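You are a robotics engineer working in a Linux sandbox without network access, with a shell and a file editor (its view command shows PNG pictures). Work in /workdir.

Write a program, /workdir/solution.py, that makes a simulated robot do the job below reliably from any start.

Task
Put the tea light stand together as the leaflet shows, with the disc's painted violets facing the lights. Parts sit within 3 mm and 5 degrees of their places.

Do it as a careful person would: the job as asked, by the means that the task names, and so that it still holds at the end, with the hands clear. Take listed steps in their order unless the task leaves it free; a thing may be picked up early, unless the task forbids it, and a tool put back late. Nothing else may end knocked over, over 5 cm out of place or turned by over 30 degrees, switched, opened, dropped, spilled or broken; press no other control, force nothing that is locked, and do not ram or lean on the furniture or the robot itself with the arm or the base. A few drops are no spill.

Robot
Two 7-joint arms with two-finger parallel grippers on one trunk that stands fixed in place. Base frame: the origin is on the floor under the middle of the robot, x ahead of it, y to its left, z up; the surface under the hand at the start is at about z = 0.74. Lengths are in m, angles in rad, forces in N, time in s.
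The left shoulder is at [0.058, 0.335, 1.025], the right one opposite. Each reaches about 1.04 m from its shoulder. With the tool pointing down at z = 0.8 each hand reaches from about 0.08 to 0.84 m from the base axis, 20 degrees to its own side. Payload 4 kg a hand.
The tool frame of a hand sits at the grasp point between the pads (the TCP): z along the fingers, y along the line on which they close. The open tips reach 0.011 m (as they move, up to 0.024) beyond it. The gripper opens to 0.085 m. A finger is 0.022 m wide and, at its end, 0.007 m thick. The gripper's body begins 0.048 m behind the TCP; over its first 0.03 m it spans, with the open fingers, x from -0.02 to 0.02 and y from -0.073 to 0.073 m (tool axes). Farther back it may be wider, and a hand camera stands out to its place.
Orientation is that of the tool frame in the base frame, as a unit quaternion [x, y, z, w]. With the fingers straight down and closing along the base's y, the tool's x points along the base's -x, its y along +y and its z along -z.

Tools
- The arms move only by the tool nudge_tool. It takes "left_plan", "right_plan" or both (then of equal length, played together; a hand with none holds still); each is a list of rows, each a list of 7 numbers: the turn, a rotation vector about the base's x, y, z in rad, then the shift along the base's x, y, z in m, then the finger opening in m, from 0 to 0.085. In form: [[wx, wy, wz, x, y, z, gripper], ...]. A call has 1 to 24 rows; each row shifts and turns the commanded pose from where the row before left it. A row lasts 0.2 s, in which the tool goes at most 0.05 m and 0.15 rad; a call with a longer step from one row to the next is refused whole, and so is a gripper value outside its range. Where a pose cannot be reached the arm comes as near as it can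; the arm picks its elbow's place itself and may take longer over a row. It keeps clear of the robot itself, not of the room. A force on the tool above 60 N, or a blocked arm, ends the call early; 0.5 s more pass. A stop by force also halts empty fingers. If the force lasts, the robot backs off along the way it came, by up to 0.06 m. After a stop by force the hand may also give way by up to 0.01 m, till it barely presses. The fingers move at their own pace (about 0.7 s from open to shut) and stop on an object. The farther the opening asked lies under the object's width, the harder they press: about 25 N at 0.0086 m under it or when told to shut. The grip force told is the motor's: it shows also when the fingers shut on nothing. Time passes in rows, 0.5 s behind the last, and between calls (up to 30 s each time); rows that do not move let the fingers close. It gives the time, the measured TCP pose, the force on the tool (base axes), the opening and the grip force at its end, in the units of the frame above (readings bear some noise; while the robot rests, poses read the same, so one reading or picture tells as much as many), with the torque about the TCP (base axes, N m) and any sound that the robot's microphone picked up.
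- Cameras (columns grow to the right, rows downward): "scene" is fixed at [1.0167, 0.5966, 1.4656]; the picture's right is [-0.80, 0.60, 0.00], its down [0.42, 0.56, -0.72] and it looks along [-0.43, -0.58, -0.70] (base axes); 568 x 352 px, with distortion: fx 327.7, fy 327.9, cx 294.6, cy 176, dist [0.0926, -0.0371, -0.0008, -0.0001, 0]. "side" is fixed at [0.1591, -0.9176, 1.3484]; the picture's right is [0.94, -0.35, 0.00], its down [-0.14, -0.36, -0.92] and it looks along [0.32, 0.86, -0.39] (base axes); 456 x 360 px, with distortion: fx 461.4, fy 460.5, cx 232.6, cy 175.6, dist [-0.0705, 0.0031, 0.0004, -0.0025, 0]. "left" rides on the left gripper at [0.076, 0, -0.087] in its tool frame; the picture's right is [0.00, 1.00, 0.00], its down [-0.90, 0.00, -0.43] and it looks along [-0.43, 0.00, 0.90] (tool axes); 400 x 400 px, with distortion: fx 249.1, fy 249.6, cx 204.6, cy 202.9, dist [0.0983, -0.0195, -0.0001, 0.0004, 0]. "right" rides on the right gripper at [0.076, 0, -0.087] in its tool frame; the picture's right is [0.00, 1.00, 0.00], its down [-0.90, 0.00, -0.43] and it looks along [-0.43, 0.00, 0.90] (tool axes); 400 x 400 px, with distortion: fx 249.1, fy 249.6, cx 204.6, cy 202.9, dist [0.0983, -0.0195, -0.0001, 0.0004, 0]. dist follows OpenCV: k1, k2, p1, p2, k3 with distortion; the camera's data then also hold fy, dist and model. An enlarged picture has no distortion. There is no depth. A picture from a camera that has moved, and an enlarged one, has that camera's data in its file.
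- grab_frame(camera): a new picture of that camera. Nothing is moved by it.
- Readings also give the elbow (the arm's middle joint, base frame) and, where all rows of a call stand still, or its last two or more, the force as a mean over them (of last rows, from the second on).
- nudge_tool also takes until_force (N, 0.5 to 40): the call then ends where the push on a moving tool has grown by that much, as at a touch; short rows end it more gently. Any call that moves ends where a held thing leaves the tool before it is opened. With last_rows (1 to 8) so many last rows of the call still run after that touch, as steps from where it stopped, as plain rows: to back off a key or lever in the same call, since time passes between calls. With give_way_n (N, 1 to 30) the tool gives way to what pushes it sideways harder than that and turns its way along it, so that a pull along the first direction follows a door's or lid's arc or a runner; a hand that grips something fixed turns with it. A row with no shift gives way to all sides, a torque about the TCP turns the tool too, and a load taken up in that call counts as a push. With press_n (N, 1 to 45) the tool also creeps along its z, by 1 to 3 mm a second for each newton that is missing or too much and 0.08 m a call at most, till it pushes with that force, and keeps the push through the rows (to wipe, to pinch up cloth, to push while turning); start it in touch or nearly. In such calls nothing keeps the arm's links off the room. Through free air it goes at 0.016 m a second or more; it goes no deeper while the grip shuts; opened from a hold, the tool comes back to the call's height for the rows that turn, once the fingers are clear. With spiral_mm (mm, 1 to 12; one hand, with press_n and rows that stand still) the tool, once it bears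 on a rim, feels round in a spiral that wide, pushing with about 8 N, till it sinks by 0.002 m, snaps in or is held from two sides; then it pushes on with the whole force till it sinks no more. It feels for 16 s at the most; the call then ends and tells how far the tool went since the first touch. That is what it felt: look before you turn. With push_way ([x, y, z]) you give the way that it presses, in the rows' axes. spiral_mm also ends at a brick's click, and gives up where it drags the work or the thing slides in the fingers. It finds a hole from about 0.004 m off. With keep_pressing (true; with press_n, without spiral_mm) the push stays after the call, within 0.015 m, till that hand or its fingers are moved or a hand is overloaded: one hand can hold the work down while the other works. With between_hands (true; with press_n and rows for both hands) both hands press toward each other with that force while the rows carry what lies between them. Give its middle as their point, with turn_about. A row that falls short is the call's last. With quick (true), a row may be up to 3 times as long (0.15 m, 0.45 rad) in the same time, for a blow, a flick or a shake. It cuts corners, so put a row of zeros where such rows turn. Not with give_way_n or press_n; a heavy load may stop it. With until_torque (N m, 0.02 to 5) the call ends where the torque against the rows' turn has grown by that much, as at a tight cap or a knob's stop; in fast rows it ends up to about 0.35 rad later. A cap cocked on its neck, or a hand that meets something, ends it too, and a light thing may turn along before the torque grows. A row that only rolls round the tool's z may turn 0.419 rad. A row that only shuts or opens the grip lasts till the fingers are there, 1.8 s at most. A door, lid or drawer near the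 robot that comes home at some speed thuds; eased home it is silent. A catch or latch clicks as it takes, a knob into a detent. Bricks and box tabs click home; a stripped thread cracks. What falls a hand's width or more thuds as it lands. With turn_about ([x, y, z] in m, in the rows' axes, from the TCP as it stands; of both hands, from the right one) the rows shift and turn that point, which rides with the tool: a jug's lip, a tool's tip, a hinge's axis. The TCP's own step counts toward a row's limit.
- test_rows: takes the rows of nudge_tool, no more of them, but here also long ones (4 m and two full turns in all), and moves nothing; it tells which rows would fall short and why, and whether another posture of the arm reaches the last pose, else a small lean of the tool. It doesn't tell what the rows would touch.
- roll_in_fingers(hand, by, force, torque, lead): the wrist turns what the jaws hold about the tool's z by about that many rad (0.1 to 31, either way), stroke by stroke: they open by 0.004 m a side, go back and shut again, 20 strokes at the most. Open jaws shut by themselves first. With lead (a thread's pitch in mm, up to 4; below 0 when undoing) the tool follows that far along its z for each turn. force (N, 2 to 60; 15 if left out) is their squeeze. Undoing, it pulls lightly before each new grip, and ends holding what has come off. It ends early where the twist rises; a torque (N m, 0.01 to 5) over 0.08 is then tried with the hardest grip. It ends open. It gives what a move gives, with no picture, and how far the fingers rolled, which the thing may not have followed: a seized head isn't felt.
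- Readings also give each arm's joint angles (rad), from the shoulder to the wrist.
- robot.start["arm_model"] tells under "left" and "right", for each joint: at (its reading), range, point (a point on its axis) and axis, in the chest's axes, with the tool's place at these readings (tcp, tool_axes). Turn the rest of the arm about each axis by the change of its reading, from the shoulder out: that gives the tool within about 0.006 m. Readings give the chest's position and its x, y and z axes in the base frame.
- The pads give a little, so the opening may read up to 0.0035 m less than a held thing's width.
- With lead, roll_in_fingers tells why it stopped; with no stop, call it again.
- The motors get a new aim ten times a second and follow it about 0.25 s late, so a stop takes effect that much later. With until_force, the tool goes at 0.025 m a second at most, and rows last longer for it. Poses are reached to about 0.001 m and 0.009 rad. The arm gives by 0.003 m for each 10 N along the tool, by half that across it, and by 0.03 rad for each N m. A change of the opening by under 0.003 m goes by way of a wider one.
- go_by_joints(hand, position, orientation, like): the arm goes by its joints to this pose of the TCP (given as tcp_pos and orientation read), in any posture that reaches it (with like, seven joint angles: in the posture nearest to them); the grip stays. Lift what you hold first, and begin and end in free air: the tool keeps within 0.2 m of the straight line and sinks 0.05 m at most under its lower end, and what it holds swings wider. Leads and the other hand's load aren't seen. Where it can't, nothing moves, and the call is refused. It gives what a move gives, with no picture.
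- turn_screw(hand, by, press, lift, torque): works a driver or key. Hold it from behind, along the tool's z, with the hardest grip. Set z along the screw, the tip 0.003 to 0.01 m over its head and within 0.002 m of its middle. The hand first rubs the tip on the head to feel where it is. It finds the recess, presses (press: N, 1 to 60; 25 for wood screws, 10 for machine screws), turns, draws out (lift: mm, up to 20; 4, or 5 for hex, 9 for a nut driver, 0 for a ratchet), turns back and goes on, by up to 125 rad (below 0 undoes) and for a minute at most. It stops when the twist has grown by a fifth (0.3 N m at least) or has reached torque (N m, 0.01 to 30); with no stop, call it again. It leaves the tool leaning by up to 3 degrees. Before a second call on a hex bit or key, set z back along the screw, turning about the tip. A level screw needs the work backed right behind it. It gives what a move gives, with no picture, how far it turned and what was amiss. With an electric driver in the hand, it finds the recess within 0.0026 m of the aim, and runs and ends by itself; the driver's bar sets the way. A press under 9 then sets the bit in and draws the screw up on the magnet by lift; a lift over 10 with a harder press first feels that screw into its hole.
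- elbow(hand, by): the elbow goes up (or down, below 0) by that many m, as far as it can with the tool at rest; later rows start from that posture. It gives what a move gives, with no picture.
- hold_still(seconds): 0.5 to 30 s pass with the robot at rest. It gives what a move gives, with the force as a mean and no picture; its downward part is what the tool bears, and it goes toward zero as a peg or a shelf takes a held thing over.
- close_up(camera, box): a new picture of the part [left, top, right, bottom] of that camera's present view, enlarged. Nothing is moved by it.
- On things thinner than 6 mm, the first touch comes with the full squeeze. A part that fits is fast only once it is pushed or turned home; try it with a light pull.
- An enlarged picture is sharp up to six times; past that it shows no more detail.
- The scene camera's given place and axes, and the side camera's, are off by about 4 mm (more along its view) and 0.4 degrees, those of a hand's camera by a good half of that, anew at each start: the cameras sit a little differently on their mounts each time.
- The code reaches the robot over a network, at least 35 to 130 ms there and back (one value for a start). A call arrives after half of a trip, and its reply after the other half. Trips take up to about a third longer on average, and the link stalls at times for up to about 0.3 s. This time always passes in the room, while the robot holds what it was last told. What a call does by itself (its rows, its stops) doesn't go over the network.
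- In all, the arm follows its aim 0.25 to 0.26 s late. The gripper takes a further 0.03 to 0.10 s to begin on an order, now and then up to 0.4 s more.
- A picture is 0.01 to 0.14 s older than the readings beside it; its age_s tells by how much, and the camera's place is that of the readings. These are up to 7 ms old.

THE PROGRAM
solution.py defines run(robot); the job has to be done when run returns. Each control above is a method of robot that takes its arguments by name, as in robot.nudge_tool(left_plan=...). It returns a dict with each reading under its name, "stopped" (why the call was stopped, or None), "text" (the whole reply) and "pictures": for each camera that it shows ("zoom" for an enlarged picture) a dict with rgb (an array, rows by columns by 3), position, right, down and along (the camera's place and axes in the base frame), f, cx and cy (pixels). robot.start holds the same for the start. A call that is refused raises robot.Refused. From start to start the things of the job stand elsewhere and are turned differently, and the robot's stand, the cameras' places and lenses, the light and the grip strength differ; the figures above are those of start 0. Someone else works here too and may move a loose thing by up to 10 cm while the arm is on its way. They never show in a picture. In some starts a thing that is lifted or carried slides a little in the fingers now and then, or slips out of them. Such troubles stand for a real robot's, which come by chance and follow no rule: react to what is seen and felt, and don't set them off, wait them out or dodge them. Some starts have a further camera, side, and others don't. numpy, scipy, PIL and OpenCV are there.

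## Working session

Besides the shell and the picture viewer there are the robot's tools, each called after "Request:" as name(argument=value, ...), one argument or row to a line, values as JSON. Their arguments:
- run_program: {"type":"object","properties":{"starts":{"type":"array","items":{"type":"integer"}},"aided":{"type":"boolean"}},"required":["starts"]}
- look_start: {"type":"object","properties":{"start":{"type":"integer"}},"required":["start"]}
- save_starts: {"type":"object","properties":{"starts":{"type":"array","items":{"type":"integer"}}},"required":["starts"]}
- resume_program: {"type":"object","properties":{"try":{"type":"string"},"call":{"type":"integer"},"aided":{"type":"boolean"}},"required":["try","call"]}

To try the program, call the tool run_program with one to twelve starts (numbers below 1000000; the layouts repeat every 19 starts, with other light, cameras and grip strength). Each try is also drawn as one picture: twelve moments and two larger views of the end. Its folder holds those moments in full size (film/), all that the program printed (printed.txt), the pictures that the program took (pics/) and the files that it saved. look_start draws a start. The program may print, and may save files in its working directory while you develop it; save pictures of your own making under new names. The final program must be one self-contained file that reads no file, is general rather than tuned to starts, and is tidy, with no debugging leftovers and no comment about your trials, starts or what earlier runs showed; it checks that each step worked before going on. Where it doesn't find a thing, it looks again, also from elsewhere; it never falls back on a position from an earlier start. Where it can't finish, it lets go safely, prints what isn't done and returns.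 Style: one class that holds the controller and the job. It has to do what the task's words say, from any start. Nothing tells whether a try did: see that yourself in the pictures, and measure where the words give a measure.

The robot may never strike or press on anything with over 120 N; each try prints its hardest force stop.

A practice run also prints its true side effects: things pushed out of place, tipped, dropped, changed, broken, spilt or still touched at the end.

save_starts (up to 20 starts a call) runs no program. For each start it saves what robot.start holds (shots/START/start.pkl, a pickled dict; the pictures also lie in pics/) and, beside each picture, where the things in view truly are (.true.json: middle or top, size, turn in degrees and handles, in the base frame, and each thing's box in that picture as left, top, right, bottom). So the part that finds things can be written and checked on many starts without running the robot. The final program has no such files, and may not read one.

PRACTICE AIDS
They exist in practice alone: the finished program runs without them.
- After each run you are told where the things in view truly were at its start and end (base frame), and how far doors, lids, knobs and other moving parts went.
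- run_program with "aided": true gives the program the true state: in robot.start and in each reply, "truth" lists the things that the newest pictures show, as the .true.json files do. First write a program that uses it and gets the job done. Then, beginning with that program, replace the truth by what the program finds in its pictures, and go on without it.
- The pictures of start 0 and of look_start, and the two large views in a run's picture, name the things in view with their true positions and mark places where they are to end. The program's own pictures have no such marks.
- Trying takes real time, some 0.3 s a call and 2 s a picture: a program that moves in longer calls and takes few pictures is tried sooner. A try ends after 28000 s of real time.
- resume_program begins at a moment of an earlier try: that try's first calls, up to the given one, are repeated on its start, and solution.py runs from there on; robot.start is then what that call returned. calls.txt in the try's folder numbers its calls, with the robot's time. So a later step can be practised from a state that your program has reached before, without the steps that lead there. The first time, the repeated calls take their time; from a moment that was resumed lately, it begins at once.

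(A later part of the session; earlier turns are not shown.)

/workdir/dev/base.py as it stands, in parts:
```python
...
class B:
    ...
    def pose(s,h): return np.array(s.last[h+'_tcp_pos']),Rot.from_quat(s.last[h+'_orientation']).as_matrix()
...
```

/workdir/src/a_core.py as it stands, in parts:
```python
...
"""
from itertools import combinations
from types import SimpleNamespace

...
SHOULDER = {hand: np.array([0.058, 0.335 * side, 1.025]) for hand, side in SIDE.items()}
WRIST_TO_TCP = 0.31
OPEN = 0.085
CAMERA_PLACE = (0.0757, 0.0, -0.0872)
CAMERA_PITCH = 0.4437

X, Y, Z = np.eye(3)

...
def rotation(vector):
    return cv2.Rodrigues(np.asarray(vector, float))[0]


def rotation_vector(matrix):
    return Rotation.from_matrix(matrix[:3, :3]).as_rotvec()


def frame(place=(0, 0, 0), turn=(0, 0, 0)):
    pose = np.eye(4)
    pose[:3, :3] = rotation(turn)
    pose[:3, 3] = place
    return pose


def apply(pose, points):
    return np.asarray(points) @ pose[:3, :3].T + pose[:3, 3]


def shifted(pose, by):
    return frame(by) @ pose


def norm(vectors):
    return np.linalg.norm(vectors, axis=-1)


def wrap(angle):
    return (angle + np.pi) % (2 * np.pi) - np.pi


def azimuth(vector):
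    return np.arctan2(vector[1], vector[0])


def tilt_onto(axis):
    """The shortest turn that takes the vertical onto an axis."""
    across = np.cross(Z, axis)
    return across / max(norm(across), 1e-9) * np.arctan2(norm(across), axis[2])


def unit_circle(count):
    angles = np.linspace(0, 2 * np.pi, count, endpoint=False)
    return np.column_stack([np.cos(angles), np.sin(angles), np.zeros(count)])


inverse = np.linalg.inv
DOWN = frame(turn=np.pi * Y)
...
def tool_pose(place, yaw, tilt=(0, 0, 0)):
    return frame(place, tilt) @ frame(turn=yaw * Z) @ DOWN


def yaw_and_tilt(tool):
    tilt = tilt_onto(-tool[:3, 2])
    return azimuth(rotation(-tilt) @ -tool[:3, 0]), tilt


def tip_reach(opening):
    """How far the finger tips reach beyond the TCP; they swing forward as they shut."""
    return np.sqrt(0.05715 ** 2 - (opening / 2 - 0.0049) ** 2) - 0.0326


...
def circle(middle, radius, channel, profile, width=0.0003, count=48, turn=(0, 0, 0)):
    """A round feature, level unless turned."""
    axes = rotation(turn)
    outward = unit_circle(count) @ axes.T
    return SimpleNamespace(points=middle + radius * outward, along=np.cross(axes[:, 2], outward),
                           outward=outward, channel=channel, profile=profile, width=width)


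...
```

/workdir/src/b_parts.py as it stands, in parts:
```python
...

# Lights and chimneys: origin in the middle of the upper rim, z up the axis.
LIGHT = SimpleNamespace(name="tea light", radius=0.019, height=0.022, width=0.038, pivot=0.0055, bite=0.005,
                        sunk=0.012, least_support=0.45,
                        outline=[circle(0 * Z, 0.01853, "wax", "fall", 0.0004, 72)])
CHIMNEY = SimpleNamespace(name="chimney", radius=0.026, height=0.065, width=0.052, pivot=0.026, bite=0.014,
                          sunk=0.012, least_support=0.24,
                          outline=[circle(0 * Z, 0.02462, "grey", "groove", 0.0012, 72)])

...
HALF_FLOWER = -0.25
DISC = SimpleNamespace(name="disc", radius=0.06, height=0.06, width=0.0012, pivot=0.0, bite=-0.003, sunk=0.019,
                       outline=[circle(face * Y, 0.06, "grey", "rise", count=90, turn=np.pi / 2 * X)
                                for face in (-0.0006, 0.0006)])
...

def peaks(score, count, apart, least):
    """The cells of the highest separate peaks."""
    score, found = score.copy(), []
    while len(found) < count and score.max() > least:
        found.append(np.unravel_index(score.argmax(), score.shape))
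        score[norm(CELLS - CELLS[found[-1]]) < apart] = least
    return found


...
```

```bash
cd /workdir && python3 - <<'E'
import re
p='src/a_core.py'; s=open(p).read()
s=s.replace('''from itertools import combinations
''','''from itertools import combinations, permutations
''')
s=s.replace('''WRIST_TO_TCP = 0.31
OPEN = 0.085
''','''UPPER_ARM, FOREARM, WRIST_TO_TCP = 0.42, 0.314, 0.31
ELBOW_UP = [0.1, 0.5, -0.3, 1.15, 0.15, 1.5, 0.0]
OPEN = 0.085
TABLE = 0.74
''')
s=s.replace('''CAMERA_PITCH = 0.4437
''','''CAMERA_PITCH = 0.4437
LENS = SimpleNamespace(f=249.3, middle=np.array([204.6, 202.9]), k1=0.0983, k2=-0.0195, size=400)
''')
s=s.replace('''def unit_circle(count):''','''def lean_of(pose):
    return norm(tilt_onto(pose[:3, 2]))


def apart(one, other):
    return norm(one[:3, 3] - other[:3, 3])


def blend(one, other, share):
    step = inverse(one) @ other
    return one @ frame(share * step[:3, 3], share * rotation_vector(step))


def unit_circle(count):''')
open(p,'w').write(s)
p='src/b_parts.py'; s=open(p).read()
s=s.replace('def peaks(score, count, apart, least):','def peaks(score, count, spacing, least):').replace('< apart] = least','< spacing] = least')
s=s.replace('''# Lights and chimneys: origin in the middle of the upper rim, z up the axis.
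LIGHT = SimpleNamespace(name="tea light", radius=0.019, height=0.022, width=0.038, pivot=0.0055, bite=0.005,
                        sunk=0.012, least_support=0.45,
                        outline=[circle(0 * Z, 0.01853, "wax", "fall", 0.0004, 72)])
CHIMNEY = SimpleNamespace(name="chimney", radius=0.026, height=0.065, width=0.052, pivot=0.026, bite=0.014,
                          sunk=0.012, least_support=0.24,
''','''# A part reaches `height` below its origin and sits `sunk` deep in the stand. The fingers come at it with `opening`,
# close to `width` on the point `pivot` below the origin, and reach `bite` beyond that point.
# Lights and chimneys: origin in the middle of the upper rim, z up the axis.
LIGHT = SimpleNamespace(name="tea light", radius=0.019, height=0.022, sunk=0.012,
                        opening=0.058, width=0.038, pivot=0.0055, bite=0.0045, least_support=0.45,
                        outline=[circle(0 * Z, 0.01853, "wax", "fall", 0.0004, 72)])
CHIMNEY = SimpleNamespace(name="chimney", radius=0.026, height=0.065, sunk=0.012,
                          opening=0.072, width=0.052, pivot=0.026, bite=0.014, least_support=0.3,
''')
s=s.replace('''DISC = SimpleNamespace(name="disc", radius=0.06, height=0.06, width=0.0012, pivot=0.0, bite=-0.003, sunk=0.019,
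''','''DISC = SimpleNamespace(name="disc", radius=0.06, height=0.06, sunk=0.019,
                       opening=0.03, width=0.0012, pivot=0.0, bite=-0.003,
''')
open(p,'w').write(s)
E
cat > src/c_plan.py <<'E'


# ---------------------------------------------------------------- reach and clearance

def arm_shape(hand, tools):
    """For tool poses, with the elbow up: the strain (0 at ease, over 1 out of reach) and the twist of the wrist."""
    wrist = tools[..., :3, 3] - WRIST_TO_TCP * tools[..., :3, 2] - SHOULDER[hand]
    span, level = norm(wrist), norm(wrist[..., :2])
    rise = np.arctan2(wrist[..., 2], level) + np.arccos(
        np.clip((UPPER_ARM ** 2 + span ** 2 - FOREARM ** 2) / (2 * UPPER_ARM * span), -1, 1))
    elbow = UPPER_ARM * ((np.cos(rise) / level)[..., None] * wrist * [1, 1, 0] + np.sin(rise)[..., None] * Z)
    forearm = np.einsum("...i,...ij->...j", wrist - elbow, tools[..., :3, :3])
    bend = np.arctan2(norm(forearm[..., :2]), forearm[..., 2])
    twist = np.arctan2(forearm[..., 1], forearm[..., 0])
    strain = np.max([0 * span, (span - 0.68) / 0.042, (rise - 1.3) / 0.15, (bend - 1.75) / 0.2, (0.55 - bend) / 0.2,
                     (np.abs(twist) - 2.05) / 0.5], axis=0)
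    return strain, twist


def block(pose, half, top, radius=0.0):
    """An obstacle: everything below a level rectangle whose outline is widened by a radius."""
    return [*pose[:2, 3], azimuth(pose[:3, 0]), *half[:2], radius, top]


def blocks_of(kind, pose):
    if kind is DISC:
        level = frame(pose[:3, 3], (azimuth(pose[:3, 1]) - np.pi / 2) * Z)
        return [block(level, (DISC.radius * np.cos(angle), 0.003), pose[2, 3] + DISC.radius * np.sin(angle + 0.3))
                for angle in (0.1, 0.4, 0.7, 1.0, 1.27)]
    return [block(pose @ frame(-depth * Z), (0, 0), pose[2, 3] + kind.radius * np.sin(lean_of(pose)), kind.radius)
            for depth in np.linspace(0, kind.height, 3)]


def hand_balls(opening):
    """The hand as balls (x, y, z, radius) in the tool frame: body, camera and fingers."""
    tip, pad = tip_reach(opening), opening / 2
    balls = [(0, 0, z, 0.045) for z in (-0.11, -0.15, -0.2, -0.25, -0.3)]
    balls += [(-0.04, 0, -0.09, 0.015), (0.083, 0, -0.1, 0.024)]
    for side in (-1, 1):
        balls += [(x, side * (pad + 0.0035), tip - back, 0.004)
                  for x in (-0.0075, 0, 0.0075) for back in (0.004, 0.012, 0.02, 0.028)]
        balls += [(0, side * (pad + 0.01), tip - 0.04, 0.013), (0, side * (pad + 0.014), tip - 0.06, 0.019),
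                  (0, side * 0.05, -0.075, 0.023), (0.06, side * 0.025, -0.16, 0.03)]
    return np.array(balls)


def part_balls(kind, pose):
    if kind is DISC:
        middles = (DISC.radius - 0.007) * unit_circle(24)[:, [0, 2, 1]]
    else:
        middles = np.vstack([(kind.radius - 0.006) * unit_circle(9) - depth * Z
                             for depth in np.linspace(0.006, kind.height - 0.006, round(kind.height / 0.012))])
    return np.insert(apply(pose, middles), 3, 0.008, axis=1)


def place_balls(tools, balls):
    return balls[:, :3] @ np.swapaxes(tools[..., :3, :3], -1, -2) + tools[..., None, :3, 3]


def beside_and_above(points, blocks):
    """How far each point is beside and above each block."""
    east, north = points[..., None, 0] - blocks[:, 0], points[..., None, 1] - blocks[:, 1]
    cos, sin = np.cos(blocks[:, 2]), np.sin(blocks[:, 2])
    beside = np.hypot(np.maximum(np.abs(east * cos + north * sin) - blocks[:, 3], 0),
                      np.maximum(np.abs(north * cos - east * sin) - blocks[:, 4], 0)) - blocks[:, 5]
    return np.maximum(beside, 0), points[..., None, 2] - blocks[:, 6]


def awkwardness(hand, tools, opening, blocks):
    """A cost for each tool pose, infinite where the hand can't get there from above or would touch something."""
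    strain = np.maximum(arm_shape(hand, tools)[0], arm_shape(hand, shifted(tools, 0.06 * Z))[0])
    tilt = np.arccos(np.clip(-tools[..., 2, 2], -1, 1))
    possible = (strain < 1) & (tilt < 0.9)
    balls = hand_balls(opening)
    beside, above = beside_and_above(place_balls(tools[possible], balls), blocks)
    gaps = (np.hypot(beside, np.maximum(above, 0)) - balls[:, 3:]).min(axis=-2)
    cost = np.where(possible, strain + tilt + np.abs(tools[..., 2, 1]), np.inf)
    cost[possible] += np.where(gaps < 0.001, np.inf, 3 * np.maximum(1 - gaps / 0.02, 0) ** 2).sum(axis=-1)
    return cost


def rolls_of(kind, pose):
    """The frames that a part's symmetry makes alike for gripping, the first with its y axis level."""
    if kind is DISC:
        return np.array([pose, pose @ frame(turn=np.pi * Z)])
    level = frame(pose[:3, 3], azimuth(pose[:3, 2]) * Z) @ frame(turn=lean_of(pose) * Y)
    return np.array([level @ frame(turn=roll * Z) for roll in np.arange(24) * np.pi / 12])


def grasps_of(kind, pose):
    """Tool poses that grip a part, by pitch between the pads and by roll around the part."""
    pitches = [frame(-kind.pivot * Z, pitch * Y) @ DOWN @ frame((kind.bite - tip_reach(kind.width)) * Z)
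               for pitch in np.linspace(-0.8, 0.8, 11)]
    return rolls_of(kind, pose) @ np.array(pitches)[:, None]


def best_grasp(hand, kind, pose, goal, blocks):
    """The cost and tool pose of the best grip for moving a part to a goal without regripping."""
    grasps, releases = grasps_of(kind, pose), grasps_of(kind, shifted(goal, 0.002 * Z))
    turning = np.abs(arm_shape(hand, grasps)[1][:, :, None] - arm_shape(hand, releases)[1][:, None])
    cost = (awkwardness(hand, grasps, kind.opening, blocks)[:, :, None] + 0.05 * turning
            + awkwardness(hand, releases, kind.width + 0.004, blocks)[:, None])
    if kind is DISC:
        cost[:, [0, 1], [1, 0]] = np.inf
    return cost.min(), grasps[np.unravel_index(cost.argmin(), cost.shape)[:2]]


def viewpoints(hand, target, distance, yaws, blocks):
    """Two tool poses that point at a frame from along its z axis, or nearly, with the camera on opposite sides."""
    outward = rotation(azimuth(target[:3, 3] - SHOULDER[hand]) * Z) @ -Y
    lean = tilt_onto(target[:3, 2]) * min(1, 0.5 / max(lean_of(target), 0.5))
    tilts = np.array([0, 0.15, -0.15, 0.3, -0.3, 0.45, 0.6, 0.8, 1.0])
    pairs = np.array([[[frame(target[:3, 3], lean + tilt * outward) @ tool_pose(distance * Z, yaw + half_turn)
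                        for half_turn in (0, np.pi)] for yaw in yaws] for tilt in tilts])
    cost = (awkwardness(hand, pairs, OPEN, blocks) + 0.1 * arm_shape(hand, pairs)[1] ** 2).sum(axis=-1)
    cost += 6 * np.abs(tilts)[:, None]
    if cost.min() == np.inf:
        raise RuntimeError("there is no room for a close look")
    return pairs[np.unravel_index(cost.argmin(), cost.shape)]


# ---------------------------------------------------------------- paths

def straight_path(hand, start, goal, count=2):
    """Stations (x, y, z, yaw, tilt) between two tool poses, turning the way that the wrist can follow."""
    def heading(tool):
        return azimuth(apply(tool, -WRIST_TO_TCP * Z) - SHOULDER[hand]) + arm_shape(hand, tool)[1]

    (start_yaw, start_tilt), (goal_yaw, goal_tilt) = yaw_and_tilt(start), yaw_and_tilt(goal)
    roughly = start_yaw + heading(goal) - heading(start)
    return np.linspace([*start[:3, 3], start_yaw, *start_tilt],
                       [*goal[:3, 3], roughly + wrap(goal_yaw - roughly), *goal_tilt], count)


def poses_on(path):
    return np.array([tool_pose(station[:3], station[3], station[4:]) for station in path])


def clear_path(hand, start, goal, balls, blocks, floor):
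    """A path from above the start to above the goal that goes over or round the blocks."""
    options = []
    for bow in (0, -0.04, 0.04, -0.08, 0.08, -0.13):
        path = straight_path(hand, start, goal, 61)
        path[:, 0] += bow * np.sin(np.linspace(0, np.pi, len(path)))
        beside, above = beside_and_above(place_balls(poses_on(path), balls), blocks)
        lift = np.where(beside < balls[:, 3:] + 0.016, balls[:, 3:] + 0.025 - above, 0).max(axis=(1, 2))
        height = np.maximum(path[:, 2] + np.maximum(lift, 0), floor)
        path[:, 2] = np.minimum(np.maximum.accumulate(height), np.maximum.accumulate(height[::-1])[::-1])
        options.append((path[:, 2].max() + 0.15 * abs(bow) + 0.02 * arm_shape(hand, poses_on(path))[0].max() ** 4, path))
    return min(options, key=lambda option: option[0])[1]


def rows_along(path, step):
    """Rows for nudge_tool, without the opening, that follow a path in steps of a given length."""
    moves = np.diff(path, axis=0)
    rows = np.maximum(norm(moves[:, :3]) / step, (np.abs(moves[:, 3]) + norm(moves[:, 4:])) / 0.14) + 1e-9
    rows = np.append(0, np.cumsum(rows))
    ticks = np.linspace(0, rows[-1], int(np.ceil(rows[-1])) + 1)
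    poses = poses_on(np.column_stack([np.interp(ticks, rows, column) for column in path.T]))
    return [[*rotation_vector(after @ inverse(before)), *(after - before)[:3, 3]]
            for before, after in zip(poses, poses[1:])]
E
```

```text
(no output)
```

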